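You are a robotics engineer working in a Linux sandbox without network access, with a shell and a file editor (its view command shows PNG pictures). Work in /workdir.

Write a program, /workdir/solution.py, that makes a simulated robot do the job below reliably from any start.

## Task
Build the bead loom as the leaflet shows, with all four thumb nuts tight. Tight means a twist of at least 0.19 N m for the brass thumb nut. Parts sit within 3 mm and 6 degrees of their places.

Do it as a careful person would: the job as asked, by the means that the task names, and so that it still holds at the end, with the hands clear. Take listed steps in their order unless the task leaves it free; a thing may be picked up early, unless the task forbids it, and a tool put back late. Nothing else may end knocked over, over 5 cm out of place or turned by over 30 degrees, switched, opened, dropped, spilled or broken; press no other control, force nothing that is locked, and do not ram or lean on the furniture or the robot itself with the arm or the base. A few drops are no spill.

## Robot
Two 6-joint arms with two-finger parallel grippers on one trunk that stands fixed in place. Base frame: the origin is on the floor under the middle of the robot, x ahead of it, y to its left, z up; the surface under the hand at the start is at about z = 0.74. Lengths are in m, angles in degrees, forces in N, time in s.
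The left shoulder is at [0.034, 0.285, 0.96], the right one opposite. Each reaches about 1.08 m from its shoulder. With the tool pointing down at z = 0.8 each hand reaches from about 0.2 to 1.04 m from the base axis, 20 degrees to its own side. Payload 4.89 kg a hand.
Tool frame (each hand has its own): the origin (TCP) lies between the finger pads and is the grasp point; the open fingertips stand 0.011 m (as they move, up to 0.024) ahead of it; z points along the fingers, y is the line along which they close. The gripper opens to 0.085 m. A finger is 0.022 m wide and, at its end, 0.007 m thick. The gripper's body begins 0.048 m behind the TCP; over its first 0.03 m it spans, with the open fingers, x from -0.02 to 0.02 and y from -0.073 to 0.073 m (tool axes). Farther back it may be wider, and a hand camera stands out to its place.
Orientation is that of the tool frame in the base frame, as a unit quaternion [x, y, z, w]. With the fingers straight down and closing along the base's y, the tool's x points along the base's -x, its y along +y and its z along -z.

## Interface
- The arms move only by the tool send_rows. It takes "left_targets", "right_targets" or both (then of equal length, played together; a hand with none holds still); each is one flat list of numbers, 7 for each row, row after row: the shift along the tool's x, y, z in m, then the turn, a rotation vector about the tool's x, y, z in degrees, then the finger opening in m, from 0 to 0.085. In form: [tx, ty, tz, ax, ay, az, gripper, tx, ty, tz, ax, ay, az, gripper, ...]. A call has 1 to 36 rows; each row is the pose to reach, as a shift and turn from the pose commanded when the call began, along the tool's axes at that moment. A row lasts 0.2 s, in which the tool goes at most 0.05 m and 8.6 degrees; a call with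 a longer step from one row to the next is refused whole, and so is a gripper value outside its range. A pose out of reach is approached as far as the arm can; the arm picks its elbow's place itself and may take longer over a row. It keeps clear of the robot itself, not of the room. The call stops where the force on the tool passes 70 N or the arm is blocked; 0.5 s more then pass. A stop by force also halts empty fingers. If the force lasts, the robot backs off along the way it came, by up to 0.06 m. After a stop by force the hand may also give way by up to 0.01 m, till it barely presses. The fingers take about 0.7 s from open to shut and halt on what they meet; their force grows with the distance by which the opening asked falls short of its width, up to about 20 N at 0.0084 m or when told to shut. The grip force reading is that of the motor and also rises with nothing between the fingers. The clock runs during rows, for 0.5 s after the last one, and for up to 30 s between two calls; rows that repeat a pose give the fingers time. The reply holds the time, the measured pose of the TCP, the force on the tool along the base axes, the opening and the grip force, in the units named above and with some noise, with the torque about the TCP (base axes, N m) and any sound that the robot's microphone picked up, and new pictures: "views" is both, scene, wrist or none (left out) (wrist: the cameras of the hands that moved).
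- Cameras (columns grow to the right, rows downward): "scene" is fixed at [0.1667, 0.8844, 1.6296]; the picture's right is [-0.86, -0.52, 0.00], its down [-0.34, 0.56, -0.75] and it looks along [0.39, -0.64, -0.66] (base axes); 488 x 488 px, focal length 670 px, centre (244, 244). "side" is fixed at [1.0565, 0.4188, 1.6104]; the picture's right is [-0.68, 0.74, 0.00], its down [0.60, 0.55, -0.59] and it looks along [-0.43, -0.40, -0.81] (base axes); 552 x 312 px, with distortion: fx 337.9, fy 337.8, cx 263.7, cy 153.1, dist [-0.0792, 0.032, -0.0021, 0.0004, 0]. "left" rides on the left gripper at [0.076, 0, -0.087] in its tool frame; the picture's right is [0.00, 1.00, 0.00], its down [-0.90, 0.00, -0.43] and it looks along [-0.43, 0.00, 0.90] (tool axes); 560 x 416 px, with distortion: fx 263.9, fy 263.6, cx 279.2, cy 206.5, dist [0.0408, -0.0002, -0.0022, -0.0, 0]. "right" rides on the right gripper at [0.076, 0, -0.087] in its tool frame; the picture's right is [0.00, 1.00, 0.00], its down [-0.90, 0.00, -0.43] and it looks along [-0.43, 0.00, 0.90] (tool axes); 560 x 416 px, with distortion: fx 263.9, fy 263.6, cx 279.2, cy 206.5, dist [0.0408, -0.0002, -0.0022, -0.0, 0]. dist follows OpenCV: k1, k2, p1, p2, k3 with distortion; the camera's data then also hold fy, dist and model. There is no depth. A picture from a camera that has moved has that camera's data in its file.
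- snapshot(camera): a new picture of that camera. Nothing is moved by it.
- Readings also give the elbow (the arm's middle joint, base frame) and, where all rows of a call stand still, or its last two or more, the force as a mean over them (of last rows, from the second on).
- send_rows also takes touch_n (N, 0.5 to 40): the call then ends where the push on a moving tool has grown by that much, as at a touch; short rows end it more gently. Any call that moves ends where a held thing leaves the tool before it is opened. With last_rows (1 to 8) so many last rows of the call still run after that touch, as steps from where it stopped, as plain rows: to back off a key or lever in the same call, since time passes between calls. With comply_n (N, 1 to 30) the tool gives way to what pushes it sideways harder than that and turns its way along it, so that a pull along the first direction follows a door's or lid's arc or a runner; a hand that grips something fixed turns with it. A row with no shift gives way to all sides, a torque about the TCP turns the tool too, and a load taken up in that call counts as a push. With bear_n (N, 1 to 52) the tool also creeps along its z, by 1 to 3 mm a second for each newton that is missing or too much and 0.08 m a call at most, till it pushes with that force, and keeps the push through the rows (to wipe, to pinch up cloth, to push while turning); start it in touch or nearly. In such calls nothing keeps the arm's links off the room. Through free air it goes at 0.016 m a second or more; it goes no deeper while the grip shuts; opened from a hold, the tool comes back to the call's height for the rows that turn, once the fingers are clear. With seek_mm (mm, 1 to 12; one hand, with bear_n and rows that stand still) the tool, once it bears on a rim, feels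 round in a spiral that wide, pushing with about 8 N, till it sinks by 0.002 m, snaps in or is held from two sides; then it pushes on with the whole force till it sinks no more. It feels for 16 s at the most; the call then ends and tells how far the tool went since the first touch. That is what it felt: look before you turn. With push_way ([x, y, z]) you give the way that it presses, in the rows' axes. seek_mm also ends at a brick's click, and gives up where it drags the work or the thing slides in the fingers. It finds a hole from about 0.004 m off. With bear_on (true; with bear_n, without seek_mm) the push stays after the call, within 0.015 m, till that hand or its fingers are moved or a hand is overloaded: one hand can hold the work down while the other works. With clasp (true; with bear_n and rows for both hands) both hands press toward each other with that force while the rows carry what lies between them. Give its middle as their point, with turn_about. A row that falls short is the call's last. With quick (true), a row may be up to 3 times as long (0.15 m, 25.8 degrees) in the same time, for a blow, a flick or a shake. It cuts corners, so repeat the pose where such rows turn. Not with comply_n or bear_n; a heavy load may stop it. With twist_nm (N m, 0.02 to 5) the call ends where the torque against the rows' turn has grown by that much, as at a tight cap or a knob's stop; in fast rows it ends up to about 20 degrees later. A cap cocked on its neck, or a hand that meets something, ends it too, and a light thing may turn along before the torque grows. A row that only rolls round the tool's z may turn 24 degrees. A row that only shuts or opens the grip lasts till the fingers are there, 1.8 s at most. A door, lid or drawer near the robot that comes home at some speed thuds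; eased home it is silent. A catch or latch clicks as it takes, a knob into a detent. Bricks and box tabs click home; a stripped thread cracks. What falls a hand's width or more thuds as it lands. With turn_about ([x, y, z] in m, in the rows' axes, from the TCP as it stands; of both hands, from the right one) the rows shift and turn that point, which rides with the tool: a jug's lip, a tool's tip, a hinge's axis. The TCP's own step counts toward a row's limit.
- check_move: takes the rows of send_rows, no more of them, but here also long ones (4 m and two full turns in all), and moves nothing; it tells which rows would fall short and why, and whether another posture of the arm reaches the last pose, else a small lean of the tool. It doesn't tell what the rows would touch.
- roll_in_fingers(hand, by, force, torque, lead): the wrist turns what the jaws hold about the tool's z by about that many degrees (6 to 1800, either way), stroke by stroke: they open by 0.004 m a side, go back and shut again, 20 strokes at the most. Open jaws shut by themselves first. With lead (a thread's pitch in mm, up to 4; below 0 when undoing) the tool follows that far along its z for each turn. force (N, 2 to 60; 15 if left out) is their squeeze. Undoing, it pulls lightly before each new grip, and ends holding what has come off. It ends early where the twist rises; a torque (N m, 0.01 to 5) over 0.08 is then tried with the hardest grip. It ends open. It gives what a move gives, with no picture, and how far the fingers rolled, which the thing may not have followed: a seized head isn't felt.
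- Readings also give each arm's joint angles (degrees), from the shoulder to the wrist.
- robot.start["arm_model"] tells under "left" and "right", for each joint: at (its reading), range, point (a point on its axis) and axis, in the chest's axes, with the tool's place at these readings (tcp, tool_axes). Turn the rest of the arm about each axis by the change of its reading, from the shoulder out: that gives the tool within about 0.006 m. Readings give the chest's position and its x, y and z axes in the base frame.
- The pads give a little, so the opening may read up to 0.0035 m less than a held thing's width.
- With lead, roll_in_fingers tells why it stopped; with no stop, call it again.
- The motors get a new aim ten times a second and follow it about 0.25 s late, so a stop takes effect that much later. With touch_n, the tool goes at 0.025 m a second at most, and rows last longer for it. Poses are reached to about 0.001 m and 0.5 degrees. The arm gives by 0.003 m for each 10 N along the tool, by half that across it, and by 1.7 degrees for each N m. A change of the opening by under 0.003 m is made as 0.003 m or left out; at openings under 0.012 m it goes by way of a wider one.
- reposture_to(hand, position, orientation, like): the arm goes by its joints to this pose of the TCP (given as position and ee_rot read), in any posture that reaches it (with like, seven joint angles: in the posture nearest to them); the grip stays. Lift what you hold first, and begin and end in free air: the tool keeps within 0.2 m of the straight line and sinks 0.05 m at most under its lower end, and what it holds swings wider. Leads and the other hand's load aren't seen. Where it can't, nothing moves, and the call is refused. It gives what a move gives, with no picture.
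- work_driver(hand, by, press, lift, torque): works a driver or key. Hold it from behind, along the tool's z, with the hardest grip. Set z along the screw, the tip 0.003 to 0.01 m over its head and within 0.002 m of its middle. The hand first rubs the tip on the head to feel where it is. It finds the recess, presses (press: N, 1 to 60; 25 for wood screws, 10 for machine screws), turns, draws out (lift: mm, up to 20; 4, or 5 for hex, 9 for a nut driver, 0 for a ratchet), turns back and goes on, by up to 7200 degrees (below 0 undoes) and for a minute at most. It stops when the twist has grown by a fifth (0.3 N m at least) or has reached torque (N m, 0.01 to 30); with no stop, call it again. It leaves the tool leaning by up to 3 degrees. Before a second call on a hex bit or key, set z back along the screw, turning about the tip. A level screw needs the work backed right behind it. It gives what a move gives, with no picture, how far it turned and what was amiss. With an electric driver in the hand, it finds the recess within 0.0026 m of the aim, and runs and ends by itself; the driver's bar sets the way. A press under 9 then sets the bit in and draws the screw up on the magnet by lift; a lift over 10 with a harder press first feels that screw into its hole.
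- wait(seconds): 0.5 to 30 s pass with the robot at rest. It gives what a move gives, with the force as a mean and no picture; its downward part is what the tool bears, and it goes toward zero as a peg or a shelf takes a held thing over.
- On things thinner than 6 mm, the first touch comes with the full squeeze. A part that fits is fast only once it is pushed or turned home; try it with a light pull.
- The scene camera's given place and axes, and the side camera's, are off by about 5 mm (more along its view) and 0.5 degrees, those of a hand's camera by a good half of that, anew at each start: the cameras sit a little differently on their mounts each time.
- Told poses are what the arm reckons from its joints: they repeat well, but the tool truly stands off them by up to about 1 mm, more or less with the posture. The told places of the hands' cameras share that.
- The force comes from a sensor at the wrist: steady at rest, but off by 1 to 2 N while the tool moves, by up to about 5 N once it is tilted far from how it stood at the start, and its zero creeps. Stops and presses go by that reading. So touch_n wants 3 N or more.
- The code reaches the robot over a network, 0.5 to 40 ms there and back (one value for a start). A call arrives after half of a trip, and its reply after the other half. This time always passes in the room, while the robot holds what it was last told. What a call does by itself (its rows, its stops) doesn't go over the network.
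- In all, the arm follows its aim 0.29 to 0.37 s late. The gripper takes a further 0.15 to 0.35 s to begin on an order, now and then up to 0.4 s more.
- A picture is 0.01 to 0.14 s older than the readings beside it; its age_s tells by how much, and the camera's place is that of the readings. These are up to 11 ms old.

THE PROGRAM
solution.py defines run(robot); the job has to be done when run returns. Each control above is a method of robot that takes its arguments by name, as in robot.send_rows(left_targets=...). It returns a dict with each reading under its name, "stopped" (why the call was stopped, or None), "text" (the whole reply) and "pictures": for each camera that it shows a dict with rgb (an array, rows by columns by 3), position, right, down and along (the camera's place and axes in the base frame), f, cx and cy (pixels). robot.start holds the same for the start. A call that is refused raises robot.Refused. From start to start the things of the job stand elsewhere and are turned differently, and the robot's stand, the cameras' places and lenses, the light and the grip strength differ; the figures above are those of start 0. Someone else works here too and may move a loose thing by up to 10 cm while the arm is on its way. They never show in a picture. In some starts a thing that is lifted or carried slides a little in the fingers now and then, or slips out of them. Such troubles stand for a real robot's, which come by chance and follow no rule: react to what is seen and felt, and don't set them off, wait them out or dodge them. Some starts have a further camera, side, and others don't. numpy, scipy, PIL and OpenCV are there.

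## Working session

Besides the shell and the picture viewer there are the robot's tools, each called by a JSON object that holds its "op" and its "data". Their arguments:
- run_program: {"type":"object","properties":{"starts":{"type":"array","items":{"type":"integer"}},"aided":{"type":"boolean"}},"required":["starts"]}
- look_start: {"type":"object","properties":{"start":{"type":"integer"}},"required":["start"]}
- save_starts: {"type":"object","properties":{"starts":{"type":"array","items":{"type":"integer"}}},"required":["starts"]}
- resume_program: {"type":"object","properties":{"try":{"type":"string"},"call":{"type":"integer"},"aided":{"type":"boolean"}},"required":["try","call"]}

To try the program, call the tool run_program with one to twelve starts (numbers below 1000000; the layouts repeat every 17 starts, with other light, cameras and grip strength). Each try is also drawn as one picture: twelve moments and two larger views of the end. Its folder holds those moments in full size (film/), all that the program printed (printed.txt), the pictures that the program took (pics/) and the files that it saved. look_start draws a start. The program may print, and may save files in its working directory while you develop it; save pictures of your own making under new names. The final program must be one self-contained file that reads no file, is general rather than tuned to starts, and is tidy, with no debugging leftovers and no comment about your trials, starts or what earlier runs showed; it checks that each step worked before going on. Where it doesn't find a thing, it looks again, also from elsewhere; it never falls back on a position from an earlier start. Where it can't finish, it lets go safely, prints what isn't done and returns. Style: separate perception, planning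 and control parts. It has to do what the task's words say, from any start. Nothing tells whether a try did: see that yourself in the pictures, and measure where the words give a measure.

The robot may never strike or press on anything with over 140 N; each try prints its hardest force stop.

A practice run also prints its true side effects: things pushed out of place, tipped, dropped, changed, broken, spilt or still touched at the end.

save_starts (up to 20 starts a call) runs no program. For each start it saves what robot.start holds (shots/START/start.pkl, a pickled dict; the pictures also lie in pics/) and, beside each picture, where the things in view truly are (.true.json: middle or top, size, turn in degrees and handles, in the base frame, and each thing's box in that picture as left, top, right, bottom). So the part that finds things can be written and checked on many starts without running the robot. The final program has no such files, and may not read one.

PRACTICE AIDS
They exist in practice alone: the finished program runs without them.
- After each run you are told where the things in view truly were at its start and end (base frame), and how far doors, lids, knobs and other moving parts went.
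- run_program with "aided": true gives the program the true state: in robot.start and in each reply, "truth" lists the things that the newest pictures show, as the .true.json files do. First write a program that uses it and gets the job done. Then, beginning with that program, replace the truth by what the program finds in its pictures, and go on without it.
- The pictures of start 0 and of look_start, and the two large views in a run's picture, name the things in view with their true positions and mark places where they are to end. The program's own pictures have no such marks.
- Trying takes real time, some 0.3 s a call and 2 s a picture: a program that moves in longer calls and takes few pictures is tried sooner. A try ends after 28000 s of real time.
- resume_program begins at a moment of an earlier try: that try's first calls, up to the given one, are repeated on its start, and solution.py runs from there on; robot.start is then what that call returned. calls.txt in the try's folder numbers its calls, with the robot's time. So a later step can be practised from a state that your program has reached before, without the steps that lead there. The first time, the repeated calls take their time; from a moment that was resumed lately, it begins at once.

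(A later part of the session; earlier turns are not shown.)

```bash
cd /workdir; cat src/20_view.py src/30_search.py
```

```text
# ============================================================================ perception: pictures

HUE_GAIN = 3.0


def ramp(values, zero, one):
    return np.clip((values - zero) / (one - zero), 0, 1)


def sample(image, pixels, border=0.0):
    """The image's values at pixel positions, of any array shape."""
    flat = np.asarray(pixels, np.float32).reshape(-1, 2)
    grid = np.pad(flat, ((0, -len(flat) % 1000), (0, 0))).reshape(-1, 1000, 2)
    if not len(flat):
        return np.zeros(pixels.shape[:-1] + image.shape[2:], np.float32)
    values = cv2.remap(image, grid, None, cv2.INTER_LINEAR, borderValue=(border,) * 4)
    return values.reshape((-1,) + image.shape[2:])[:len(flat)].reshape(pixels.shape[:-1] + image.shape[2:])


class Camera:
    """What is learnt about a hand's camera: how it and its arm stand off their told places, and its colour cast."""

    def __init__(self):
        self.error, self.bias = np.eye(4), np.zeros(3)
        self.cast = np.array([0.04, -0.29])


def told_camera_pose(picture):
    left, _, right = np.linalg.svd(np.c_[picture['right'], picture['down'], picture['along']])
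    return pose(1000 * np.asarray(picture['position']), left @ right)


class View:
    """One picture of a hand's camera."""

    def __init__(self, picture, camera, opening):
        self.camera, self.opening = camera, opening
        self.told = told_camera_pose(picture)
        self.hand_shape = hand_shape(opening)
        self.focal = np.array([picture['f'], picture.get('fy', picture['f'])], float)
        self.centre = np.array([picture['cx'], picture['cy']], float)
        self.distortion = np.asarray(picture.get('dist', np.zeros(5)), float)
        self.rgb = np.asarray(picture['rgb'])
        self.size = np.array(self.rgb.shape[1::-1])
        self.materials = {}

    @property
    def pose(self):
        return shifted(self.told, self.camera.bias) @ self.camera.error

    @property
    def tool(self):
        return shifted(self.told, self.camera.bias) @ inverse(CAMERA_MOUNT)

    @property
    def hand(self):
        return Thing(self.hand_shape, self.tool)

    @property
    def eye(self):
        return self.pose[:3, 3]

    def project(self, points):
        """Pixel positions; points behind or far beside the camera land outside the picture."""
        local = place(inverse(self.pose), points)
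        depth = np.maximum(local[..., 2], 1e-3)
        x, y = np.clip(local[..., 0] / depth, -3, 3), np.clip(local[..., 1] / depth, -3, 3)
        k1, k2, p1, p2, k3 = self.distortion
        r2 = x * x + y * y
        radial = 1 + r2 * (k1 + r2 * (k2 + r2 * k3))
        bent = np.stack([x * radial + 2 * p1 * x * y + p2 * (r2 + 2 * x * x),
                         y * radial + p1 * (r2 + 2 * y * y) + 2 * p2 * x * y], -1)
        return bent * self.focal + self.centre

    def inside(self, pixels, margin=5):
        return ((pixels > margin) & (pixels < self.size - 1 - margin)).all(-1)

    def smooth(self):
        return cv2.GaussianBlur(self.rgb.astype(np.float32), (0, 0), 0.7)

    def slopes(self):
        """Changes of colour along columns and rows; a change of hue counts more than mere shade."""
        hue = (self.smooth + 10) / np.linalg.norm(self.smooth + 10, axis=2, keepdims=True)
        slopes = [cv2.Scharr(self.smooth, cv2.CV_32F, *way) / 32 for way in ((1, 0), (0, 1))]
        return [HUE_GAIN * slope - (HUE_GAIN - 0.9) * hue * (slope * hue).sum(2, keepdims=True) for slope in slopes]

    def clear(self):
        """1 where the picture shows the room, 0 where the hand is in the way."""
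        return self.beside([self.hand])

    def beside(self, things):
        """1 where the picture shows none of the things, else 0."""
        mask = np.zeros(self.rgb.shape[:2], np.uint8)
        for thing in things:
            for solid in thing.shape.solids:
                points = place(thing.pose, solid.shell())
                points = points[(points - self.eye) @ self.pose[:3, 2] > 5]
                if len(points):
                    cv2.fillConvexPoly(mask, cv2.convexHull(np.round(self.project(points)).astype(np.int32)), 1)
        return 1 - cv2.dilate(mask, np.ones((7, 7), np.uint8)).astype(np.float32)

    def tint(self):
        """Per pixel: log red over green, log blue over green, and log brightness against the room's."""
        red, green, blue = np.log(self.smooth + 4).transpose(2, 0, 1)
        return np.dstack([red - green, blue - green, green - np.median(green[self.clear > 0])])

    def material(self, name):
        """How much each pixel looks like a material, from 0 to 1."""
        key = (name, *self.camera.cast)
        if key not in self.materials:
            self.materials[key] = self.classify(name)
        return self.materials[key]

    def classify(self, name):
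        red, blue, light = (self.tint - np.r_[self.camera.cast, 0]).astype(np.float32).transpose(2, 0, 1)
        cool = blue + 0.6 * red
        return {
            'mat': lambda: ramp(red, -0.02, -0.09) * ramp(red, -0.36, -0.28) * ramp(cool, 0.14, 0.08),
            'paper': lambda: cv2.morphologyEx(
                cv2.medianBlur(ramp(np.abs(red), 0.12, 0.07) * ramp(blue, 0.04, 0.1) * ramp(light, -0.15, 0.05), 3),
                cv2.MORPH_CLOSE, np.ones((45, 45), np.uint8)),
            'red wood': lambda: ramp(red, 0.37, 0.47) * ramp(cool, -0.1, 0.0) * ramp(blue, -0.03, -0.11),
            'dark wood': lambda: ramp(light, -0.4, -0.75) * ramp(cool, 0.08, 0.16) * ramp(red, 0.12, 0.22)
            * ramp(blue, -0.2, -0.1),
            'teal': lambda: ramp(red - 0.5 * blue, -0.27, -0.36),
            'brass': lambda: ramp(cool, -0.12, -0.24),
            'steel': lambda: cv2.morphologyEx(ramp(cool, 0.05, 0.15) * ramp(red, 0.26, 0.16) * ramp(red, -0.2, -0.1),
                                              cv2.MORPH_TOPHAT, np.ones((29, 29), np.uint8)),
        }[name]()


def hidden(points, eye, things):
    """Which of the points the things hide from an eye; a point on a surface is not hidden by it."""
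    covered = np.zeros(len(points), bool)
    if not len(points):
        return covered
    reach = np.linalg.norm(points - eye, axis=1)
    rays = (points - eye) / reach[:, None]
    for thing in things:
        toward = thing.position - eye
        along = rays @ toward
        near = np.flatnonzero((toward @ toward - along ** 2 < thing.shape.radius ** 2)
                              & (along - thing.shape.radius < reach) & ~covered)
        if len(near):
            local_eye, local_rays = place(inverse(thing.pose), eye), rays[near] @ thing.pose[:3, :3]
            for solid in thing.shape.solids:
                enter, leave = solid.span(local_eye, local_rays)
                covered[near] |= (np.minimum(leave, reach[near]) - enter > 3.0) & (leave > 0) \
                    | (leave - enter > 0.3) & (leave > 0) & (enter < reach[near] - 8)
    return covered


def crowded(pixels, along, points, tangents, outer, gap=2.8):
    """Which samples lie too close to another edge in the picture to be told from it."""
    pairs = cKDTree(pixels).query_pairs(5.0, output_type='ndarray')
    i, j = np.vstack([pairs, pairs[:, ::-1]]).T
    apart = pixels[j] - pixels[i]
    across = np.abs(apart[:, 0] * along[i, 1] - apart[:, 1] * along[i, 0])
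    other_edge = np.linalg.norm(np.cross(points[j] - points[i], tangents[i]), axis=1) > 0.75
    other_edge &= np.abs((tangents[i] * tangents[j]).sum(1)) > 0.97
    clash = (across < gap) & (np.abs((along[i] * along[j]).sum(1)) > 0.8) & other_edge & (outer[j] | ~outer[i])
    return np.isin(np.arange(len(pixels)), i[clash])


class Edges:
    """The edge samples of a thing that a view should show, and where it does show them."""

    def __init__(self, thing, view, blockers):
        eye = place(inverse(thing.pose), view.eye)
        rows = thing.shape.edges(eye)
        sight = unit(eye - rows[:, :3])
        facing = np.c_[(sight * rows[:, 6:9]).sum(1), (sight * rows[:, 9:12]).sum(1)]
        points = place(thing.pose, rows[:, :3])
        keep = (facing.max(1) > 0.03) & (np.abs((sight * rows[:, 3:6]).sum(1)) < 0.93)
        keep &= view.inside(view.project(points))
        keep[keep] = ~hidden(points[keep], view.eye, [thing] + blockers)
        rows, points, outer = rows[keep], points[keep], facing[keep].min(1) < 0.03
        pixels = view.project(points)
        along = unit(view.project(points + 0.1 * rows[:, 3:6] @ thing.pose[:3, :3].T) - pixels)
        keep = ~crowded(pixels, along, rows[:, :3], rows[:, 3:6], outer) if len(rows) else np.zeros(0, bool)
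        self.view, self.local, self.along = view, rows[keep, :3], along[keep]
        self.pixels, self.plain = pixels[keep], np.where(outer[keep] | (rows[keep, 12] > 0), 1.0, 0.3)
        self.normal = np.c_[-self.along[:, 1], self.along[:, 0]]
        inward = view.project(points[keep] + 0.1 * rows[keep, 9:12] @ thing.pose[:3, :3].T) - self.pixels
        self.darker = np.sign((inward * self.normal).sum(1)) * rows[keep, 12]

    def measure(self, reach):
        """Finds the likeliest step of colour across each sample, within a reach in pixels."""
        steps = np.arange(-reach - 0.5, reach + 0.6, 0.25)
        line = self.pixels[:, None] + steps[None, :, None] * self.normal[:, None]
        slope = sum(sample(image, line + side * self.along[:, None]) * self.normal[:, None, k:k + 1]
                    for side in (-1, 0, 1) for k, image in enumerate(self.view.slopes)) / 3
        strength = np.linalg.norm(slope, axis=2)
        strength *= np.where(self.darker[:, None] * slope.sum(2) > 0, 0.3, 1)
        strength = ndimage.gaussian_filter1d(strength, 1.6, axis=1)
        middle = strength[:, 1:-1]
        peaks = (middle > strength[:, :-2]) & (middle >= strength[:, 2:])
        score = peaks * middle * np.exp(-0.5 * (steps[1:-1] / (0.7 * reach)) ** 2)
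        row, best = np.arange(len(score)), score.argmax(1) + 1
        before, peak, after = (strength[row, best + k] for k in (-1, 0, 1))
        self.offset = steps[best] + 0.125 * (before - after) / np.minimum(before - 2 * peak + after, -1e-6)
        self.weight = ramp(peak, 3, 14) * peaks[row, best - 1]
        self.found = self.pixels + self.offset[:, None] * self.normal
        return self

    def misfit(self, where):
        """Residuals in pixels at a pose, the points, and how the residuals grow as the points move."""
        points = place(where, self.local)
        pixels = self.view.project(points)
        gradient = np.stack([((self.view.project(points + 0.01 * axis) - pixels) * self.normal).sum(1) / 0.01
                             for axis in (X, Y, Z)], 1)
        return ((pixels - self.found) * self.normal).sum(1), points, gradient

    def agreement(self):
        return self.weight * np.exp(-0.5 * (self.offset / 0.8) ** 2)


def motion_rows(points, gradient, frame):
    """How residuals grow as their points shift along and turn about the axes of a frame."""
    return np.c_[gradient @ frame[:3, :3], np.cross(points - frame[:3, 3], gradient) @ frame[:3, :3]]


def robust_weights(residual, weight, reach):
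    return weight / (1 + (residual / max(0.45, reach / 4)) ** 2) / 0.6 ** 2


def looseness(shift, degrees):
    """Spreads of a pose: along, then about, the axes of the frame that a fit is given."""
    return np.r_[np.broadcast_to(shift, 3), np.radians(np.broadcast_to(degrees, 3))]


FLAT = looseness((10, 10, 0.05), (0.02, 0.02, 20))
UPRIGHT = looseness(10, (0.02, 0.02, 20))
FREE = looseness(10, 20)
BETWEEN_PADS = looseness((4, 0.2, 4), (0.2, 10, 0.3))


def fit(thing, views, others=(), spread=FLAT, reaches=(5, 3, 2, 1.5), axes=None):
    """Moves a thing so that its edges lie on those of the views."""
    frame = pose(thing.position, axes)
    held, twist = inverse(frame) @ thing.pose, np.zeros(6)
    for reach in reaches:
        seen = [Edges(thing, view, [view.hand, *others]).measure(reach) for view in views]
        for _ in range(3):
            normal, pull = np.diag(spread ** -2.0), -twist / spread ** 2
            for edges in seen:
                residual, points, gradient = edges.misfit(thing.pose)
                rows = motion_rows(points, gradient, pose(thing.position, axes))
                weight = robust_weights(residual, edges.weight, reach)
                normal, pull = normal + rows.T @ (rows * weight[:, None]), pull - rows.T @ (residual * weight)
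            twist = twist + np.linalg.solve(normal, pull)
            thing.pose = frame @ twist_pose(twist) @ held
    return Match(thing, views, others)


class Match:
    """How well the views bear out a thing at its pose."""

    def __init__(self, thing, views, others=()):
        seen = [Edges(thing, view, [view.hand, *others]).measure(2) for view in views]
        agreed = sum(edges.agreement() @ edges.plain for edges in seen)
        self.shown = sum(edges.plain.sum() for edges in seen)
        self.share = agreed / max(self.shown, 15)
        self.evidence = agreed - 0.35 * self.shown


def calibrate(camera, views, base, reaches=(9, 6, 4, 3, 2, 1.5)):
    """Finds how a camera sits on its hand, from the finger pads and from the base in several views."""
    spread = np.r_[looseness((20, 20, 5), (0.05, 0.05, 10)), looseness(4, 0.5)]
    start, twist = base.pose, np.zeros(12)
    camera.error = np.eye(4)
    for reach in reaches:
        pads = [Thing(pads_shape(view.opening), view.tool) for view in views]
        seen = [(base, Edges(base, view, [view.hand]).measure(reach)) for view in views]
        seen += [(pad, Edges(pad, view, []).measure(1.5 * reach)) for pad, view in zip(pads, views)]
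        for _ in range(3):
            normal, pull = np.diag(spread ** -2.0), -twist / spread ** 2
            for thing, edges in seen:
                residual, points, gradient = edges.misfit(thing.pose)
                rows = np.c_[motion_rows(points, gradient, base.pose) * (thing is base),
                             -motion_rows(points, gradient, edges.view.pose)]
                weight = robust_weights(residual, edges.weight, reach) * (1 if thing is base else 0.5)
                normal, pull = normal + rows.T @ (rows * weight[:, None]), pull - rows.T @ (residual * weight)
            twist = twist + np.linalg.solve(normal, pull)
            base.pose, camera.error = start @ twist_pose(twist[:6]), twist_pose(twist[6:])
    return Match(base, views)


def balance_colours(camera, views, base):
    """Takes the camera's colour cast from the base's wood and the mat round it."""
    along = np.linspace(-140, 140, 29)
    tints = []
    for across, z in (((-20, -10, 0, 10, 20), BASE_TOP), ((-90, -80, 80, 90), 0)):
        points = place(base.pose, [(x, y, z) for x in along for y in across])
        found = []
        for view in views:
            pixels = view.project(points)
            shown = (sample(view.clear, pixels) > 0.99) & ~hidden(points, view.eye, [base])
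            found.append(sample(view.tint, pixels[shown])[:, :2])
        tints.append(np.median(np.vstack(found), axis=0))
    wood, mat = tints
    camera.cast = (wood + mat) / 2 if wood[0] - mat[0] > 0.18 else wood - (0.16, -0.11)



# ============================================================================ perception: finding things

TABLE_GUESS = 740.0
WORK_AREA = ((340, -720), (1000, 720))
EDGE_BINS = 12


class Grid:
    """A box of space cut into cells, and what some views show at each cell."""

    def __init__(self, views, low, high, step):
        self.views, self.low, self.step = views, np.array(low, float), step
        axes = [np.arange(a, b + step / 2, step) for a, b in zip(low, high)]
        points = np.stack(np.meshgrid(*axes, indexing='ij'), -1)
        self.pixels = [view.project(points).astype(np.float32) for view in views]
        self.seen = [sample(view.clear, pixels) for view, pixels in zip(views, self.pixels)]
        self.witnesses = sum(self.seen)

    def material(self, name, explained=()):
        """How much each cell looks like a material, leaving out what the views show of some known things."""
        total = witnesses = 0
        for view, pixels in zip(self.views, self.pixels):
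            usable = view.clear * view.beside(explained)
            total, witnesses = total + sample(view.material(name) * usable, pixels), witnesses + sample(usable, pixels)
        return total / np.maximum(witnesses, 1.5 if explained else 1.0)

    def edge_directions(self):
        """For a flat grid: how clearly an edge runs near each cell, for each direction of its normal."""
        total = np.zeros(self.witnesses.shape[:2] + (EDGE_BINS,), np.float32)
        for view, pixels, seen in zip(self.views, self.pixels, self.seen):
            flat = sample(view.smooth, pixels[:, :, 0])
            slope_x, slope_y = np.gradient(flat, axis=(0, 1))
            usable = cv2.erode(seen[:, :, 0], np.ones((5, 5), np.uint8))
            for k in range(EDGE_BINS):
                cos, sin = math.cos(k * np.pi / EDGE_BINS), math.sin(k * np.pi / EDGE_BINS)
                across = np.linalg.norm(cos * slope_x + sin * slope_y, axis=2)
                along = np.linalg.norm(sin * slope_x - cos * slope_y, axis=2)
                total[..., k] += cv2.dilate(ramp(across - 2.5 * along, 1, 12) * usable, np.ones((3, 3), np.uint8))
        return total / np.maximum(self.witnesses, 1)


def best_matches(evidence, templates, count, apart):
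    """Slides templates over evidence[x, y, layer] and returns the best (score, cell, template index).

    A template is (cell offsets, weights, the layers that its middle may take).
    """
    margin = max(np.abs(offsets).max() for offsets, _, _ in templates)
    padded = np.pad(evidence.astype(np.float32).transpose(2, 0, 1), margin)
    width, depth = evidence.shape[:2]
    best, which, layer = np.full((width, depth), -1.0), np.zeros((width, depth), int), np.zeros((width, depth), int)
    for index, (offsets, weights, layers) in enumerate(templates):
        score = np.zeros((len(layers), width, depth), np.float32)
        for (x, y, z), weight in zip(offsets + margin, np.float32(weights)):
            score += weight * padded[z + layers[0]:z + layers[-1] + 1, x:x + width, y:y + depth]
        better = score.max(0) > best
        best[better], which[better], layer[better] = score.max(0)[better], index, score.argmax(0)[better] + layers[0]
    peaks = np.argwhere((best == ndimage.maximum_filter(best, 2 * apart + 1)) & (best > 0))
    found = [(best[x, y], np.array([x, y, layer[x, y]]), which[x, y]) for x, y in peaks]
    return sorted(found, key=lambda match: -match[0])[:count]


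def thinned(rows, count):
    return rows[np.random.default_rng(0).permutation(len(rows))[:count]]


def flat_candidates(shape, height, views, table, count):
    """Likely poses of a large level thing, from its edges at a height above the table."""
    grid = Grid(views, (*WORK_AREA[0], table + height), (*WORK_AREA[1], table + height), 2.0)
    evidence = cv2.GaussianBlur(grid.edge_directions(), (0, 0), 1.0)[::2, ::2]
    rows = thinned(shape.fixed_edges, 90)
    yaws, templates = np.arange(0, 180, 2.5), []
    for yaw in yaws:
        points, tangents = rows[:, :3] @ turn(Z, yaw).T, rows[:, 3:6] @ turn(Z, yaw).T
        bins = np.round((np.arctan2(tangents[:, 1], tangents[:, 0]) / np.pi + 0.5) * EDGE_BINS) % EDGE_BINS
        templates.append((np.c_[np.round(points[:, :2] / 4), bins].astype(int), np.full(len(rows), 1 / len(rows)), [0]))
    return [(score, Thing(shape, pose((*(grid.low[:2] + 4 * cell[:2]), table), turn(Z, yaws[index]))))
            for score, cell, index in best_matches(evidence, templates, count, 10)]


def find_leaflet(views, table):
    """The leaning leaflet, as a white sheet with no white in front of it or beside it."""
    grid = Grid(views, (500, -600, table), (1250, 600, table + 260), 10.0)
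    along = np.linspace(-195, 195, 14)
    sheet = [(0, y, z) for y in along for z in (12, 40, 90)]
    round_it = [(-15, y, 8) for y in along] * 2 + [(0, y, z) for y in (-230, 230) for z in (5, 15, 25, 35)] * 2
    weights = np.r_[np.full(len(sheet), 1 / len(sheet)), np.full(len(round_it), -1 / len(round_it))]
    rotations = [turn(Z, yaw) @ turn(Y, LEAFLET_LEAN) for yaw in range(-45, 46, 3)]
    templates = [(np.round(np.array(sheet + round_it) @ rotation.T / 10).astype(int), weights, [0])
                 for rotation in rotations]
    for score, cell, index in best_matches(grid.material('paper') - 0.5 * (grid.witnesses > 0), templates, 1, 5):
        if score > 0.5:
            return Thing(LEAFLET, pose(grid.low + 10 * cell, rotations[index]))
    return None


def resting_rotations(shape):
    """The ways in which a part may lie, as far as a coarse look tells them apart."""
    if shape is NUT:
        return [np.eye(3)] + [turn(Z, yaw) @ turn(X, 90) for yaw in range(0, 180, 30)]
    if shape in BARS:
        return [turn(Z, yaw) @ turn(Y, 90 + pitch) for yaw in range(0, 180, 6) for pitch in (0, -8, 8)]
    rolls = (0, 90) if shape in (CHEEK, DISH) else (0,)
    return [turn(Z, yaw) @ turn(X, roll) for yaw in np.arange(0, 180, 7.5) for roll in rolls]


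def look_alikes(shape):
    """Turns of a part that change its outline little."""
    if shape is NUT:
        return [np.eye(3), turn(X, 180)] + [turn(Z, yaw) @ turn(X, 35) for yaw in range(0, 360, 60)]
    rolls = (0,) if shape in BARS else (0, 180, 90, -90) if shape is KEEPER else (0, 180)
    return [turn(X, roll) for roll in rolls]


@functools.cache
def part_templates(shape, step, highest):
    """For each resting rotation: cells that show the part's colour, and cells round it that don't."""
    templates, reach = [], math.ceil((shape.radius + 8) / step)
    cells = np.stack(np.meshgrid(*[np.arange(-reach, reach + 1)] * 3), -1).reshape(-1, 3)
    for rotation in resting_rotations(shape):
        heights = shape.corners @ rotation[2]
        near = cells[(cells[:, 2] * step >= heights.min()) & (cells[:, 2] * step <= heights.max())]
        near = near[shape.distance(near * step @ rotation) < 12]
        distance = np.min([solid.distance(near * step @ rotation) for solid in shape.coloured], axis=0)
        inside = thinned(near[distance < -0.5], 40)
        beside = (near[:, 2] >= np.median(inside[:, 2])) & (near[:, 2] <= inside[:, 2].max())
        outside = thinned(near[beside & (distance > 3) & (distance < (30 if shape is ROLLER else 8))], 40)
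        weights = np.r_[np.full(len(inside), 1 / len(inside)), np.full(len(outside), -1 / len(outside))]
        layers = range(round(-heights.min() / step), round((highest - heights.min()) / step) + 1)
        templates.append((np.vstack([inside, outside]), weights, layers))
    return templates


def part_candidates(grid, shape, highest, known):
    """Likely poses of a kind of part whose underside is at most so high above the grid's floor."""
    rotations = resting_rotations(shape)
    explained = [thing for thing in known if thing.shape is LEAFLET or thing.shape.material == shape.material]
    matches = best_matches(grid.material(shape.material, explained), part_templates(shape, grid.step, highest), 24, 3)
    return [(score, Thing(shape, pose(grid.low + grid.step * cell, rotations[index])))
            for score, cell, index in matches if score > 0.4]


def overlap(thing, others, depth=2.5):
    """The share of a thing that would lie deeper than this inside others."""
    points = place(thing.pose, core_points(thing.shape))
    return max([(other.distance(points) < -depth).mean() for other in others], default=0.0)


def resting(part, others):
    """The pose, moved up or down a little so that the part rests on what is under it."""
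    heights = np.arange(-13.5, 9, 1.5)
    free = [overlap(Thing(part.shape, lifted(part.pose, height)), others, -0.5) < 0.03 for height in heights]
    return lifted(part.pose, heights[np.argmax(free)] if any(free) else 0)


@functools.cache
def core_points(shape):
    return thinned(shape.filling(3.0), 150)


def levelled(part):
    """The nearest pose in which the part lies level."""
    axes = part.pose[:3, :3].T
    if part.shape in BARS or part.shape is NUT and abs(axes[2, 2]) < 0.5:
        tilted, straight = axes[2], axes[2] * (1, 1, 0)
    else:
        tilted = axes[2 if part.shape is NUT else np.abs(axes[:, 2]).argmax()]
        straight = Z * np.sign(tilted[2])
    return pose(part.position, align(tilted, straight) @ axes.T)


def spun_level(part):
    """The same pose; a round part that does not stand upright is spun so that its x is level."""
    axis = part.pose[:3, 2]
    if part.shape not in (NUT, *BARS) or abs(axis[2]) > 0.9999:
        return part.pose
    across = unit(np.cross(Z, axis))
    return pose(part.position, np.c_[across, np.cross(axis, across), axis])


def settled(guess, views, others):
    """The part fitted in the attitude that the views bear out best, level and upright where in doubt."""
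    starts = [Thing(guess.shape, guess.pose @ pose(rotation=change)) for change in look_alikes(guess.shape)]
    trials = []
    for start in [guess.pose] + [resting(start, others) for start in starts]:
        free = Thing(guess.shape, start)
        trials.append((fit(free, views, others, FREE), free, 1.0))
        level = Thing(guess.shape, levelled(free))
        if gap_between(level.pose, free.pose)[1] < 15:
            trials.append((fit(level, views, others, UPRIGHT, (2, 1.5)), level, 1.1))

    def merit(trial):
        match, part, favour = trial
        part.pose = spun_level(part)
        return match.evidence * favour * (1.1 if part.tilt < 45 else 1) * (1 - overlap(part, others, 1.5))

    return max(trials, key=merit)[:2]


def detect_parts(views, spot, radius, table, wanted, known, highest):
    """Loose parts round a spot: at most wanted[shape] of each kind, none of them inside a known thing."""
    grid = Grid(views, (*(spot[:2] - radius), table), (*(spot[:2] + radius), table + highest + 48), 3.0)
    found = []
    for shape, count in wanted.items():
        options = {}
        for score, guess in part_candidates(grid, shape, highest, known + found):
            others = known + found + list(options)
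            if overlap(guess, options) > 0.1:
                continue
            match, part = settled(guess, views, others)
            if (match.share > (0.35 if shape is SPRING else 0.5) and score + match.share > 1.1
                    and overlap(part, others) < 0.15 and gap_between(guess.pose, part.pose)[0] < 16):
                options[part] = score + match.share
        found += sorted(options, key=options.get, reverse=True)[:count]
        for part in options: part.dbg = options[part]
    return found
```

```bash
cd /workdir; cat src/35_world.py src/40_reach.py src/45_plan.py; cat dev/log.py
```

```text
# ============================================================================ perception: what is where

class World:
    """Everything that has been seen, and which seats of the loom are filled."""

    def __init__(self):
        self.table = TABLE_GUESS
        self.base = self.leaflet = None
        self.trays, self.loose, self.filled = [], [], []
        self.mat, self.failed_grasps = np.zeros((0, 3)), []

    def seated(self, seat):
        return Thing(seat.shape, self.base.pose @ seat.pose)

    def things(self, *but):
        known = [self.base, self.leaflet, *self.trays, *self.loose, *map(self.seated, self.filled)]
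        return [thing for thing in known if thing is not None and thing not in but]

    def obstacles(self, *but):
        return self.things(*but) + [Thing(TABLE, pose(self.table * Z))]

    def missing(self):
        """How many parts of each kind are neither in the loom nor known to lie somewhere."""
        needed = collections.Counter(seat.shape for seat in SEATS if seat not in self.filled)
        return needed - collections.Counter(part.shape for part in self.loose)

    def misgiving(self, tool):
        """A cost for taking hold as in earlier attempts that failed."""
        return 5 * sum(distance < 4 and angle < 12 for distance, angle in
                       (gap_between(tool, failed) for failed in self.failed_grasps))

    def map_table(self, views):
        """Finds the leaflet, the trays and the bare mat from above."""
        self.leaflet = find_leaflet(views, self.table) or self.leaflet
        self.trays = [tray for score, tray in flat_candidates(PLAIN_TRAY, TRAY_RIM, views, self.table, 2) if score > 0.6]
        grid = Grid(views, (*WORK_AREA[0], self.table), (*WORK_AREA[1], self.table), 5.0)
        inland = ndimage.distance_transform_edt(grid.material('mat') > 0.5, grid.step)
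        self.mat = grid.low + 3 * grid.step * np.argwhere(inland[::3, ::3] > 30)

    def measure_tray(self, tray, views):
        """Fits a tray and tells whether, and at which end, it has cradles for the bars."""
        trials = [Thing(PLAIN_TRAY, tray.pose @ pose((x, y, 0))) for x, y in itertools.product((-4, 0, 4), repeat=2)]
        tray.pose = max(trials, key=lambda trial: fit(trial, views, (), FLAT, (4, 2, 1.5)).share).pose
        ways = [Thing(BAR_TRAY, tray.pose @ pose(rotation=turn(Z, yaw))) for yaw in (0, 180)]
        evidence = [Match(way, views).evidence for way in ways]
        if np.ptp(evidence) > 0.15 * (Match(ways[0], views).shown - Match(tray, views).shown):
            tray.shape, tray.pose = BAR_TRAY, ways[np.argmax(evidence)].pose

    def track(self, fixture, views, others=()):
        """Follows small shifts of the base or a tray. Returns False where it is no longer there."""
        others = self.things(fixture) + list(others)
        trial = Thing(fixture.shape, fixture.pose)
        if Match(trial, views, others).shown < 50:
            return True
        if fit(trial, views, others, FLAT, (6, 3, 2, 1.5)).share < 0.45:
            return False
        fixture.pose = pose((*trial.position[:2], self.table), turn(Z, heading(trial.pose[:3, 0])))
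        return True

    def update_parts(self, views, spot, radius):
        """Replaces what was known of the loose parts round a spot by what the views show."""
        self.loose = [part for part in self.loose if np.linalg.norm((part.position - spot)[:2]) > radius - 45]
        highest = STUD_TOP if self.base.distance([spot])[0] < radius / 2 else 26
        self.loose += detect_parts(views, spot, radius, self.table, self.missing(), self.obstacles(), highest)

    def still_there(self, part, view, earlier_views):
        """Whether a new view shows a loose part where it was; if so, it sharpens the part's pose."""
        others, trial = self.things(part), Thing(part.shape, part.pose)
        match = fit(trial, [view], others, looseness((2, 2, 0.3), (0.3, 0.3, 2)), (6, 3, 2))
        distance, angle = gap_between(part.pose, trial.pose)
        if match.share < 0.3 or distance > 3.5 or angle > 4:
            return False
        fit(part, earlier_views + [view], others, looseness(2, (0.02, 0.02, 2)), (3, 2))
        return True

    def seating_error(self, seat, views):
        """How far, in millimetres and degrees, the part in a seat is off its place; None if it is not seen there."""
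        part, others = self.seated(seat), [self.base] + [self.seated(other) for other in self.filled if other is not seat]
        if fit(part, views, others, looseness(3, 2), (5, 3, 2, 1.5)).share < 0.4:
            return None
        twist = pose_twist(inverse(self.seated(seat).pose) @ part.pose)
        turned = twist[3:5] if seat.shape in (NUT, *BARS) else twist[3:]
        return np.linalg.norm(twist[:3]), math.degrees(np.linalg.norm(turned))


def held_pose(load, view):
    """Where a view shows a held part, in the tool frame, and whether that is plainly not where it was."""
    before = Match(Thing(load.shape, view.tool @ load.pose), [view])
    trials = []
    for x, z, pitch in itertools.product((0, -3, 3), (0, 4, 9), (0, -10, 10)):
        part = Thing(load.shape, view.tool @ pose((x, 0, z), turn(Y, pitch)) @ load.pose)
        trials.append((fit(part, [view], (), BETWEEN_PADS, (6, 3, 2, 1.5), view.tool[:3, :3]), part))
        if before.share > 0.8 * trials[0][0].share > 0.35:
            return inverse(view.tool) @ part.pose, False
    match, part = max(trials, key=lambda trial: trial[0].evidence)
    return inverse(view.tool) @ part.pose, match.share > 0.45 and before.share < 0.7 * match.share


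# ============================================================================ planning: what the arms reach

SIDES = {'left': 1, 'right': -1}
ROW_SHIFT, ROW_TURN = 45.0, 8.0
LONGEST_STRETCH, WRIST_RANGE, FARTHEST_INWARD, LOWEST_WRIST = 795.0, 160.0, 52.0, 860.0


def facing(yaw, lean=0.0):
    """Fingers down, leaning away from the camera; at yaw 0 the camera is on the robot's side."""
    return turn(Z, yaw) @ turn(Y, -lean) @ np.diag([-1.0, 1.0, -1.0])


def yaw_of(tool):
    return heading(-(align(tool[:3, 2], -Z) @ tool[:3, 0]))


def lean_of(tool):
    return angle_between(tool[:3, 2], -Z)


def path(start, end, step=ROW_SHIFT, turn_step=ROW_TURN):
    """Poses along a straight line. The wrist turns by way of yaw 0, as it cannot go right round."""
    yaws = yaw_of(start), yaw_of(end)
    leans = [tool[:3, :3] @ facing(yaw).T for tool, yaw in zip((start, end), yaws)]
    leans = [Rotation.from_matrix(lean).as_rotvec() for lean in leans]
    degrees = math.hypot(yaws[1] - yaws[0], math.degrees(np.linalg.norm(leans[1] - leans[0])))
    count = math.ceil(max(gap_between(start, end)[0] / step, degrees / turn_step, 1))
    return [pose(start[:3, 3] + share * (end[:3, 3] - start[:3, 3]),
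                 Rotation.from_rotvec(leans[0] + share * (leans[1] - leans[0])).as_matrix()
                 @ facing(yaws[0] + share * (yaws[1] - yaws[0]))) for share in np.arange(1, count + 1) / count]


def shoulder(side):
    return np.array([60.0, 420.0 * SIDES[side], 960.0])


def posture(side, tool):
    """How far the arm stretches from shoulder to wrist, the heading of its plane, and the wrist's height."""
    wrist = tool[:3, 3] - 242 * tool[:3, 2] - shoulder(side)
    aside = math.degrees(math.asin(min(1.0, 134 / max(math.hypot(*wrist[:2]), 1.0))))
    plane = heading(wrist) + SIDES[side] * aside
    across = turn(Z, plane) @ Y
    joint = wrist - (wrist @ across) * across - 100 * unit(np.cross(tool[:3, 2], across))
    return np.linalg.norm(joint), plane, shoulder(side)[2] + joint[2]


def reachable(side, tool):
    stretch, plane, height = posture(side, tool)
    return (stretch < LONGEST_STRETCH and abs(yaw_of(tool) - plane) < WRIST_RANGE and abs(yaw_of(tool)) < 170
            and -SIDES[side] * plane < FARTHEST_INWARD and height > LOWEST_WRIST)


def nearer_side(spot):
    return min(SIDES, key=lambda side: np.linalg.norm(spot - shoulder(side)))


def parking(side):
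    return pose((430, 520 * SIDES[side], 1060), facing(0))


def pulled_in(side, tool):
    """The pose, moved toward the shoulder as far as it takes to reach it."""
    while posture(side, tool)[0] > LONGEST_STRETCH - 10:
        tool = shifted(tool, 10 * unit((shoulder(side) - tool[:3, 3]) * (1, 1, 0)))
    return tool


def viewpoint(spot, distance, yaw, lean=0.0):
    """The hand's pose that puts a spot in the middle of what its camera sees beside the fingers."""
    rotation = facing(yaw, lean)
    return pose(spot - rotation @ (distance * turn(Y, -12) @ Z + CAMERA_MOUNT[:3, 3]), rotation)


# ============================================================================ planning: grips and moves

CARRY_HEIGHT = 105.0
ROOMY = 2.5
BAD_COST = 60.0

# For each kind: the axes along which the fingers may close on it, and how far they may reach down its sides.
CLOSING_AXES = {CHEEK: [(X, 0), (Y, 1)], KEEPER: [(X, 0), (Y, 1)], DISH: [(Y, 0), (X, 1)],
                SPRING: [(X, 0)], ROLLER: [(X, 0)], NUT: [(turn(Z, yaw) @ X, 0) for yaw in range(0, 180, 15)]}
BITES = {CHEEK: (20, 11, 7), KEEPER: (8.5, 6.5), DISH: (12, 8), NUT: (11, 8, 6.5),
         SPRING: (14, 11.5, 9.5), ROLLER: (19, 16, 14)}
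LEANS = (0, -15, 15, -30, 30, -45, -60)
SPARES = {7.0: 0.0, 4.0: 0.6, 2.0: 2.0}


def clearance(points, things):
    """The least distance from some points to some things, as far as it is under 25."""
    low, high, least = points.min(0), points.max(0), 25.0
    for thing in things:
        if np.linalg.norm(np.clip(thing.position, low, high) - thing.position) < thing.shape.radius + least:
            near = points[np.linalg.norm(points - thing.position, axis=1) < thing.shape.radius + least]
            least = min(least, thing.distance(near).min(initial=least))
    return least


def hand_at(tool, opening):
    return place(tool, hand_points(round(opening)))


def crowding_cost(room):
    return 2 * max(0, ROOMY - room) + 12 * max(0, 0.8 - room)


class Grasp:
    """A way to hold a part: `hold` is the part's pose in the tool frame."""

    def __init__(self, part, rotation, anchor, lean, width, spare, cost):
        lowest = np.array([6 * np.clip(lean / 30, -1, 1), 0, fingertip(width) - 5])
        self.hold = inverse(pose(anchor - rotation @ lowest, rotation)) @ part.pose
        self.part, self.lean, self.width, self.cost = part, lean, width, cost
        self.opening = min(FULLY_OPEN, width + 2 * spare)

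    @property
    def tool(self):
        return self.part.pose @ inverse(self.hold)

    def cost_at(self, tool, obstacles):
        """How crowded the hand is, open and shut, where it takes or leaves the part."""
        part = Thing(self.part.shape, tool @ self.hold)
        return crowding_cost(min(clearance(hand_at(tool, self.opening), obstacles + [part]),
                                 clearance(hand_at(tool, self.width), obstacles)))


def grasp_families(part):
    """The ways to take a part from above: one list for each attitude of the hand, the plainest first."""
    axes, bites = part.pose[:3, :3], BITES[part.shape]
    corners = part.shape.corners @ axes.T
    variants = sorted((5 * abs(slide) + 0.5 * (bites[0] - bite) + SPARES[spare], slide, bite, spare)
                      for slide, bite, spare in itertools.product((0, -0.2, 0.2, -0.4, 0.4), bites, SPARES))
    for (axis, fuss), sign in itertools.product(CLOSING_AXES[part.shape], (1, -1)):
        closing = sign * axes @ axis
        if abs(closing[2]) > 0.35:
            continue
        down = min((way * side for side in (axes[:, 2], np.cross(axes[:, 2], closing)) for way in (1, -1)),
                   key=lambda direction: direction[2])
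        sideways = np.cross(closing, down)
        top, length, width = -(corners @ down).min(), (corners @ sideways).max(), np.ptp(corners @ closing)
        for lean in LEANS:
            rotation = np.c_[sideways, closing, down] @ turn(Y, -lean)
            plain = fuss + abs(lean) / 10 + lean_of(rotation) / 15 + abs(yaw_of(rotation)) / 200
            yield [Grasp(part, rotation, part.position + slide * length * sideways + (bite - 5 - top) * down,
                         lean, width, spare, plain + cost) for cost, slide, bite, spare in variants]


def carrying(tool, table, load=None):
    """The pose, raised till hand and load pass over everything on the table."""
    points = hand_at(tool, 0)
    if load is not None:
        points = np.vstack([points, place(tool @ load.pose, load.shape.corners)])
    return lifted(tool, max(0, table + CARRY_HEIGHT - points[:, 2].min()))


def workable(side, tool, table, load):
    return reachable(side, tool) and reachable(side, carrying(tool, table, load))


class Move:
    """One arm takes a part and leaves it at a target pose: in a seat, or else on the mat."""

    def __init__(self, side, grasp, target, seat, cost):
        self.side, self.grasp, self.target, self.seat, self.cost = side, grasp, target, seat, cost


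def stroke_yaws(side, spot):
    """Where the longest turn of the wrist that screws a nut down begins and ends."""
    plane = posture(side, pose(spot, facing(0)))[1]
    first = min(plane + WRIST_RANGE - 10, 165)
    return first, max(first - 270, -165)


def seat_targets(world, side, seat, hold):
    """The poses in which a held part may go into a seat, the handiest first."""
    target = world.seated(seat).pose
    if seat.shape is NUT:
        return [pose(target[:3, 3], facing(stroke_yaws(side, target[:3, 3])[0]) @ hold[:3, :3])]
    return sorted((target @ pose(rotation=turn(seat.shape.up, yaw)) for yaw in (0, 180)),
                  key=lambda way: abs(yaw_of(way @ inverse(hold))))


def squarely_held(hold):
    """Whether a nut sits so in the fingers that the wrist can screw it on."""
    return angle_between(hold[:3, 2], -Z) < 5 and abs(hold[0, 3]) < 3


def free_spots(world, part, sides):
    """A few places on the mat that these arms reach, with room for a part and for the fingers."""
    room = np.min([thing.distance(world.mat + 8 * Z) for thing in world.things(part)], axis=0)
    merit = np.minimum(room, part.shape.radius + 45) - 0.02 * np.linalg.norm(world.mat - part.position, axis=1)
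    spots = []
    for index in np.argsort(-merit):
        spot = world.mat[index]
        if room[index] > part.shape.radius + 12 and all(np.linalg.norm(spot - other) > 50 for other in spots) \
                and all(reachable(side, pose(spot + (25, 0, 180), facing(0))) for side in sides):
            spots.append(spot)
    return spots[:4]


def mat_targets(load, spots):
    """(cost, pose) for resting a held part on the mat; the nearer to upright it comes, the cheaper."""
    face = load.pose[:3, 2] if abs(load.pose[1, 2]) < 0.7 else load.pose[:3, 0]
    square = wrap(math.degrees(math.atan2(face[0], face[2])), 90)
    targets = []
    for lean in (square, square - 90, square + 90):
        part = Thing(load.shape, pose(rotation=facing(0, lean) @ load.pose[:3, :3]))
        part.pose = levelled(part)
        if -63 < lean < 33 and not (load.shape in BARS and abs((facing(0, lean) @ load.pose[:3, 2])[2]) > 0.5):
            cost = Thing(load.shape, spun_level(part)).tilt / 5 + abs(lean) / 15
            height = -place(part.pose, load.shape.corners)[:, 2].min()
            for yaw in (0, -45, 45, -90, 90, -135, 135):
                rotation = turn(Z, yaw) @ part.pose[:3, :3]
                targets += [(cost + rank / 2 + abs(yaw) / 100, pose(spot + height * Z, rotation))
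                            for rank, spot in enumerate(spots)]
    return targets


def best_move(world, part, seat, targets):
    """The cheapest move of a part; targets(side, hold) gives the (cost, pose) in which it may be left."""
    options, obstacles = [], world.obstacles(part)
    for family in grasp_families(part):
        plainest = family[0]
        for side in SIDES:
            if workable(side, plainest.tool, world.table, Thing(part.shape, plainest.hold)):
                options += [(plainest.cost + cost + (side != nearer_side(part.position)), side, family, target)
                            for cost, target in targets(side, plainest.hold)]
    taking = functools.cache(lambda grasp: grasp.cost_at(grasp.tool, obstacles) + world.misgiving(grasp.tool))
    best = Move(None, None, None, None, BAD_COST)
    for least, side, family, target in sorted(options, key=lambda option: option[0]):
        for grasp in family:
            cost, end = least + grasp.cost - family[0].cost, target @ inverse(grasp.hold)
            if cost > best.cost - 0.5:
                break
            if cost + taking(grasp) < best.cost and (seat is None or part.shape is not NUT or squarely_held(grasp.hold)):
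                if not workable(side, end, world.table, Thing(part.shape, grasp.hold)):
                    break
                move = Move(side, grasp, target, seat, cost + taking(grasp) + grasp.cost_at(end, obstacles))
                best = min(best, move, key=lambda candidate: candidate.cost)
    return best


def move_to_seat(world, part, seat):
    def targets(side, hold):
        if part.shape is NUT and (part.tilt > 6 or not squarely_held(hold)):
            return []
        ends = [(target, target @ inverse(hold)) for target in seat_targets(world, side, seat, hold)]
        return [(lean_of(end) / 2 + abs(yaw_of(end)) / 200, target) for target, end in ends if lean_of(end) < 20]

    return best_move(world, part, seat, targets)


def move_to_mat(world, part, *helpers):
    spots = {side: free_spots(world, part, (side, *helpers)) for side in SIDES}
    return best_move(world, part, None, lambda side, hold: mat_targets(Thing(part.shape, hold), spots[side]))


def lying_on(world, part):
    """The loose part, if any, that lifting this one would upset."""
    for other in world.loose:
        rising = [Thing(part.shape, lifted(part.pose, height)) for height in (4, 8, 12, 16)]
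        if other is not part and other.position[2] > part.position[2] \
                and clearance(np.vstack([place(step.pose, core_points(part.shape)) for step in rising]), [other]) < -1:
            return other
    return None


def next_move(world, part, seat):
    """The move that brings a part nearest to its seat: straight there, or else by way of the mat."""
    upper = lying_on(world, part)
    if upper is not None:
        move = move_to_mat(world, upper)
        move.cost += 25
        return move
    direct = move_to_seat(world, part, seat)
    if direct.cost < 12:
        return direct
    relay = move_to_mat(world, part, nearer_side(world.seated(seat).position))
    relay.cost += 10
    return min(direct, relay, key=lambda move: move.cost)


def choose_move(world, parts, seat):
    """The best next move of any of these parts; the first that is easy will do."""
    best = Move(None, None, None, None, BAD_COST)
    for part in sorted(parts, key=lambda part: part.tilt + np.linalg.norm(part.position - world.seated(seat).position) / 50):
        if best.cost > 5:
            best = min(best, next_move(world, part, seat), key=lambda move: move.cost)
    return best if best.grasp else None


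def route(world, side, start, goal, load=None):
    """Waypoints: straight up, across clear of the leaflet, and last to a pose above the goal."""
    ends = [carrying(tool, world.table, load) for tool in (start, goal)]
    for height in (0, 70, 140, 210):
        across = [pulled_in(side, lifted(tool, height)) if height else tool for tool in ends]
        passed = np.vstack([hand_at(tool, FULLY_OPEN)[::7] for tool in path(*across)[:-1]] + [start[:3, 3]])
        if world.leaflet is None or clearance(passed, [world.leaflet]) > 12:
            break
    return [ends[0], *across, ends[1]] if height else ends


def viewpoints(world, side, spot, distance, yaws, lean):
    """Poses from which to look at a spot, each moved up till it is clear of everything."""
    tools = []
    for yaw in yaws:
        tool = carrying(viewpoint(spot, distance, yaw, lean), world.table)
        while clearance(hand_at(pulled_in(side, tool), FULLY_OPEN), world.things()) < 15:
            tool = shifted(tool, (-15, 0, 15))
        tools.append(pulled_in(side, tool))
    return [tool for tool in tools if reachable(side, tool)]


# ---- development wrapper (never part of the final program)
import pickle, time, traceback
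np.set_printoptions(precision=1, suppress=True, linewidth=200)
_F = open('log.txt', 'w'); _S = dict(b=None, T=None, t=0, n=0); _REC = []
_TN = {'cheek': 'loom cheek', 'keeper': 'axle keeper', 'dish': 'bead dish', 'spring bar': 'spring bar', 'roller': 'warp roller', 'nut': 'brass thumb nut'}
def L(*a): print(f"[{_S['t']:5.0f} #{_S['n']}]", *a, file=_F, flush=True)
def _truth(name, near):
    T = [x for x in (_S['T'] or []) if x['name'] == _TN.get(name, name)]
    if not T: return None
    return min(T, key=lambda x: np.linalg.norm(np.array(x['centre']) * 1000 - near))
def _err(thing):
    x = _truth(thing.shape.name, thing.position)
    return 'no truth' if x is None else f"truth-est {np.array(x['centre']) * 1000 - thing.position} yaw {x['yaw']} tilt {x['tilt']}"
def _keep(tag, views, **k):
    _REC.append((tag, _S['n'], [(v.side, v.picture, v.opening, v.camera.error.copy(), v.camera.bias.copy(), v.camera.cast.copy()) for v in views], _S['T'], k))
def _wrap(cls, name):
    def deco(f):
        old = getattr(cls, name); setattr(cls, name, lambda self, *a, **k: f(old, self, *a, **k))
    return deco
@_wrap(Arm, 'send')
def _(old, self, poses, opening=None, look=False, **o):
    old(self, poses, opening, look, **o); r = self.reply; _S['t'] = r['time_s']; _S['n'] += 1
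    if self.view is not None: self.view.side, self.view.picture = self.side, r['pictures'][self.side]
    if r.get('truth') and self.view is not None: _S['T'] = r['truth']
    if self.stopped or _S.get('v'):
        w = _S['b'].world; p = place(self.tool, self.load.position) if self.load else self.tool[:3, 3]
        L('   .', place(inverse(w.base.pose), p) if w.base else p, f'yaw {yaw_of(self.tool):.1f} F', self.force, f'Tz {self.twist} w {self.opening:.1f}', (self.stopped or '').split(':', 1)[-1][:50])
def _state(w):
    return dict(table=w.table, base=w.base and w.base.pose.copy(), leaf=w.leaflet and w.leaflet.pose, trays=[(t.shape is BAR_TRAY, t.pose.copy()) for t in w.trays], mat=w.mat,
                loose=[(p.shape.name, p.pose.copy()) for p in w.loose], filled=[SEATS.index(s) for s in w.filled])
@_wrap(Builder, 'survey')
def _(old, self):
    old(self); w = self.world
    L('survey', w.base.position, f'{heading(w.base.pose[:3, 0]):.1f}', 'bias', self.arms['right'].camera.bias, 'trays', len(w.trays), 'missing', [k.name for k in w.missing().elements()])
@_wrap(World, 'update_parts')
def _(old, self, views, spot, radius):
    before = _state(self); t = time.time(); old(self, views, spot, radius); _keep('inspect', views, spot=spot, radius=radius, before=before, after=_state(self))
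    L(' inspect', spot[:2], radius, 'missing', [k.name for k in self.missing().elements()], f'{time.time() - t:.0f}s')
@_wrap(Builder, 'plan')
def _(old, self, seat):
    m = old(self, seat); g = m.grasp
    L(f'PLAN {SEATS.index(seat)} {g.part.shape.name} {m.side} {"seat" if m.seat else "mat"} cost {m.cost:.1f} lean {g.lean} w {g.width:.0f} open {g.opening:.0f} yaw {yaw_of(g.tool):.0f} tilt {g.part.tilt:.0f} at', g.part.position, _err(g.part)); return m
@_wrap(World, 'still_there')
def _(old, self, part, view, earlier):
    p0 = part.pose.copy(); r = old(self, part, view, earlier); _keep('hover', [view], part=(part.shape.name, p0), ok=r, state=_state(self))
    L(' hover', r, part.position - p0[:3, 3], f'{Match(part, [view], self.things(part)).share:.2f}'); return r
_held = held_pose
def held_pose(load, view):
    H, slid = _held(load, view); d = pose_twist(H @ inverse(load.pose)); _keep('held', [view], load=(load.shape.name, load.pose.copy()))
    L(' held', 'SLID' if slid else '', H[:3, 3] - load.position, f'pitch {math.degrees(d[4]):.1f}', '%.2f->%.2f' % tuple(Match(Thing(load.shape, view.tool @ p), [view]).share for p in (load.pose, H)), _err(Thing(load.shape, view.tool @ load.pose))); return H, slid
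@_wrap(World, 'track')
def _(old, self, fixture, views, others=()):
    p0 = fixture.pose.copy(); r = old(self, fixture, views, others); d = gap_between(p0, fixture.pose)
    if not r or d[0] > 1 or d[1] > .5 or len(views) == 1: L(' track', fixture.shape.name, r, fixture.position - p0[:3, 3], f'{d[1]:.2f}', f'{Match(fixture, views, self.things(fixture) + list(others)).share:.2f}')
    if not r: _keep('track', views, state=_state(self))
    return r
@_wrap(Builder, 'insert')
def _(old, self, arm, seat, target):
    _S['v'] = 1
    try: h = old(self, arm, seat, target)
    finally: _S['v'] = 0
    L(f' inserted {h:.1f}'); return h
@_wrap(Builder, 'screw_down')
def _(old, self, arm, seat, height):
    _S['v'] = 1
    try: t = old(self, arm, seat, height)
    finally: _S['v'] = 0
    L(f' twist {t:.3f}'); return t
@_wrap(World, 'seating_error')
def _(old, self, seat, views):
    e = old(self, seat, views); _keep('seated', views, seat=SEATS.index(seat), state=_state(self))
    L(' SEATED', SEATS.index(seat), e and np.array(e), _err(self.seated(seat))); return e
_init = Setback.__init__
def _sb(self, reason, spot=None): _init(self, reason, spot); L('SETBACK', reason, spot)
Setback.__init__ = _sb
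_print = print
def run(robot):
    b = _S['b'] = Builder(robot); t = time.time()
    try: b.build()
    except Exception: L(traceback.format_exc()); raise
    finally:
        L('END', len(b.world.filled), f'real {time.time() - t:.0f}s cpu {time.process_time():.0f}s')
        for k, r in enumerate(_REC):
            _REC[k] = (*r[:2], [(s, {**p, 'rgb': cv2.imencode('.png', np.asarray(p['rgb']))[1]}, *x) for s, p, *x in r[2]], *r[3:])
        pickle.dump(_REC, open('rec.pkl', 'wb'))
```

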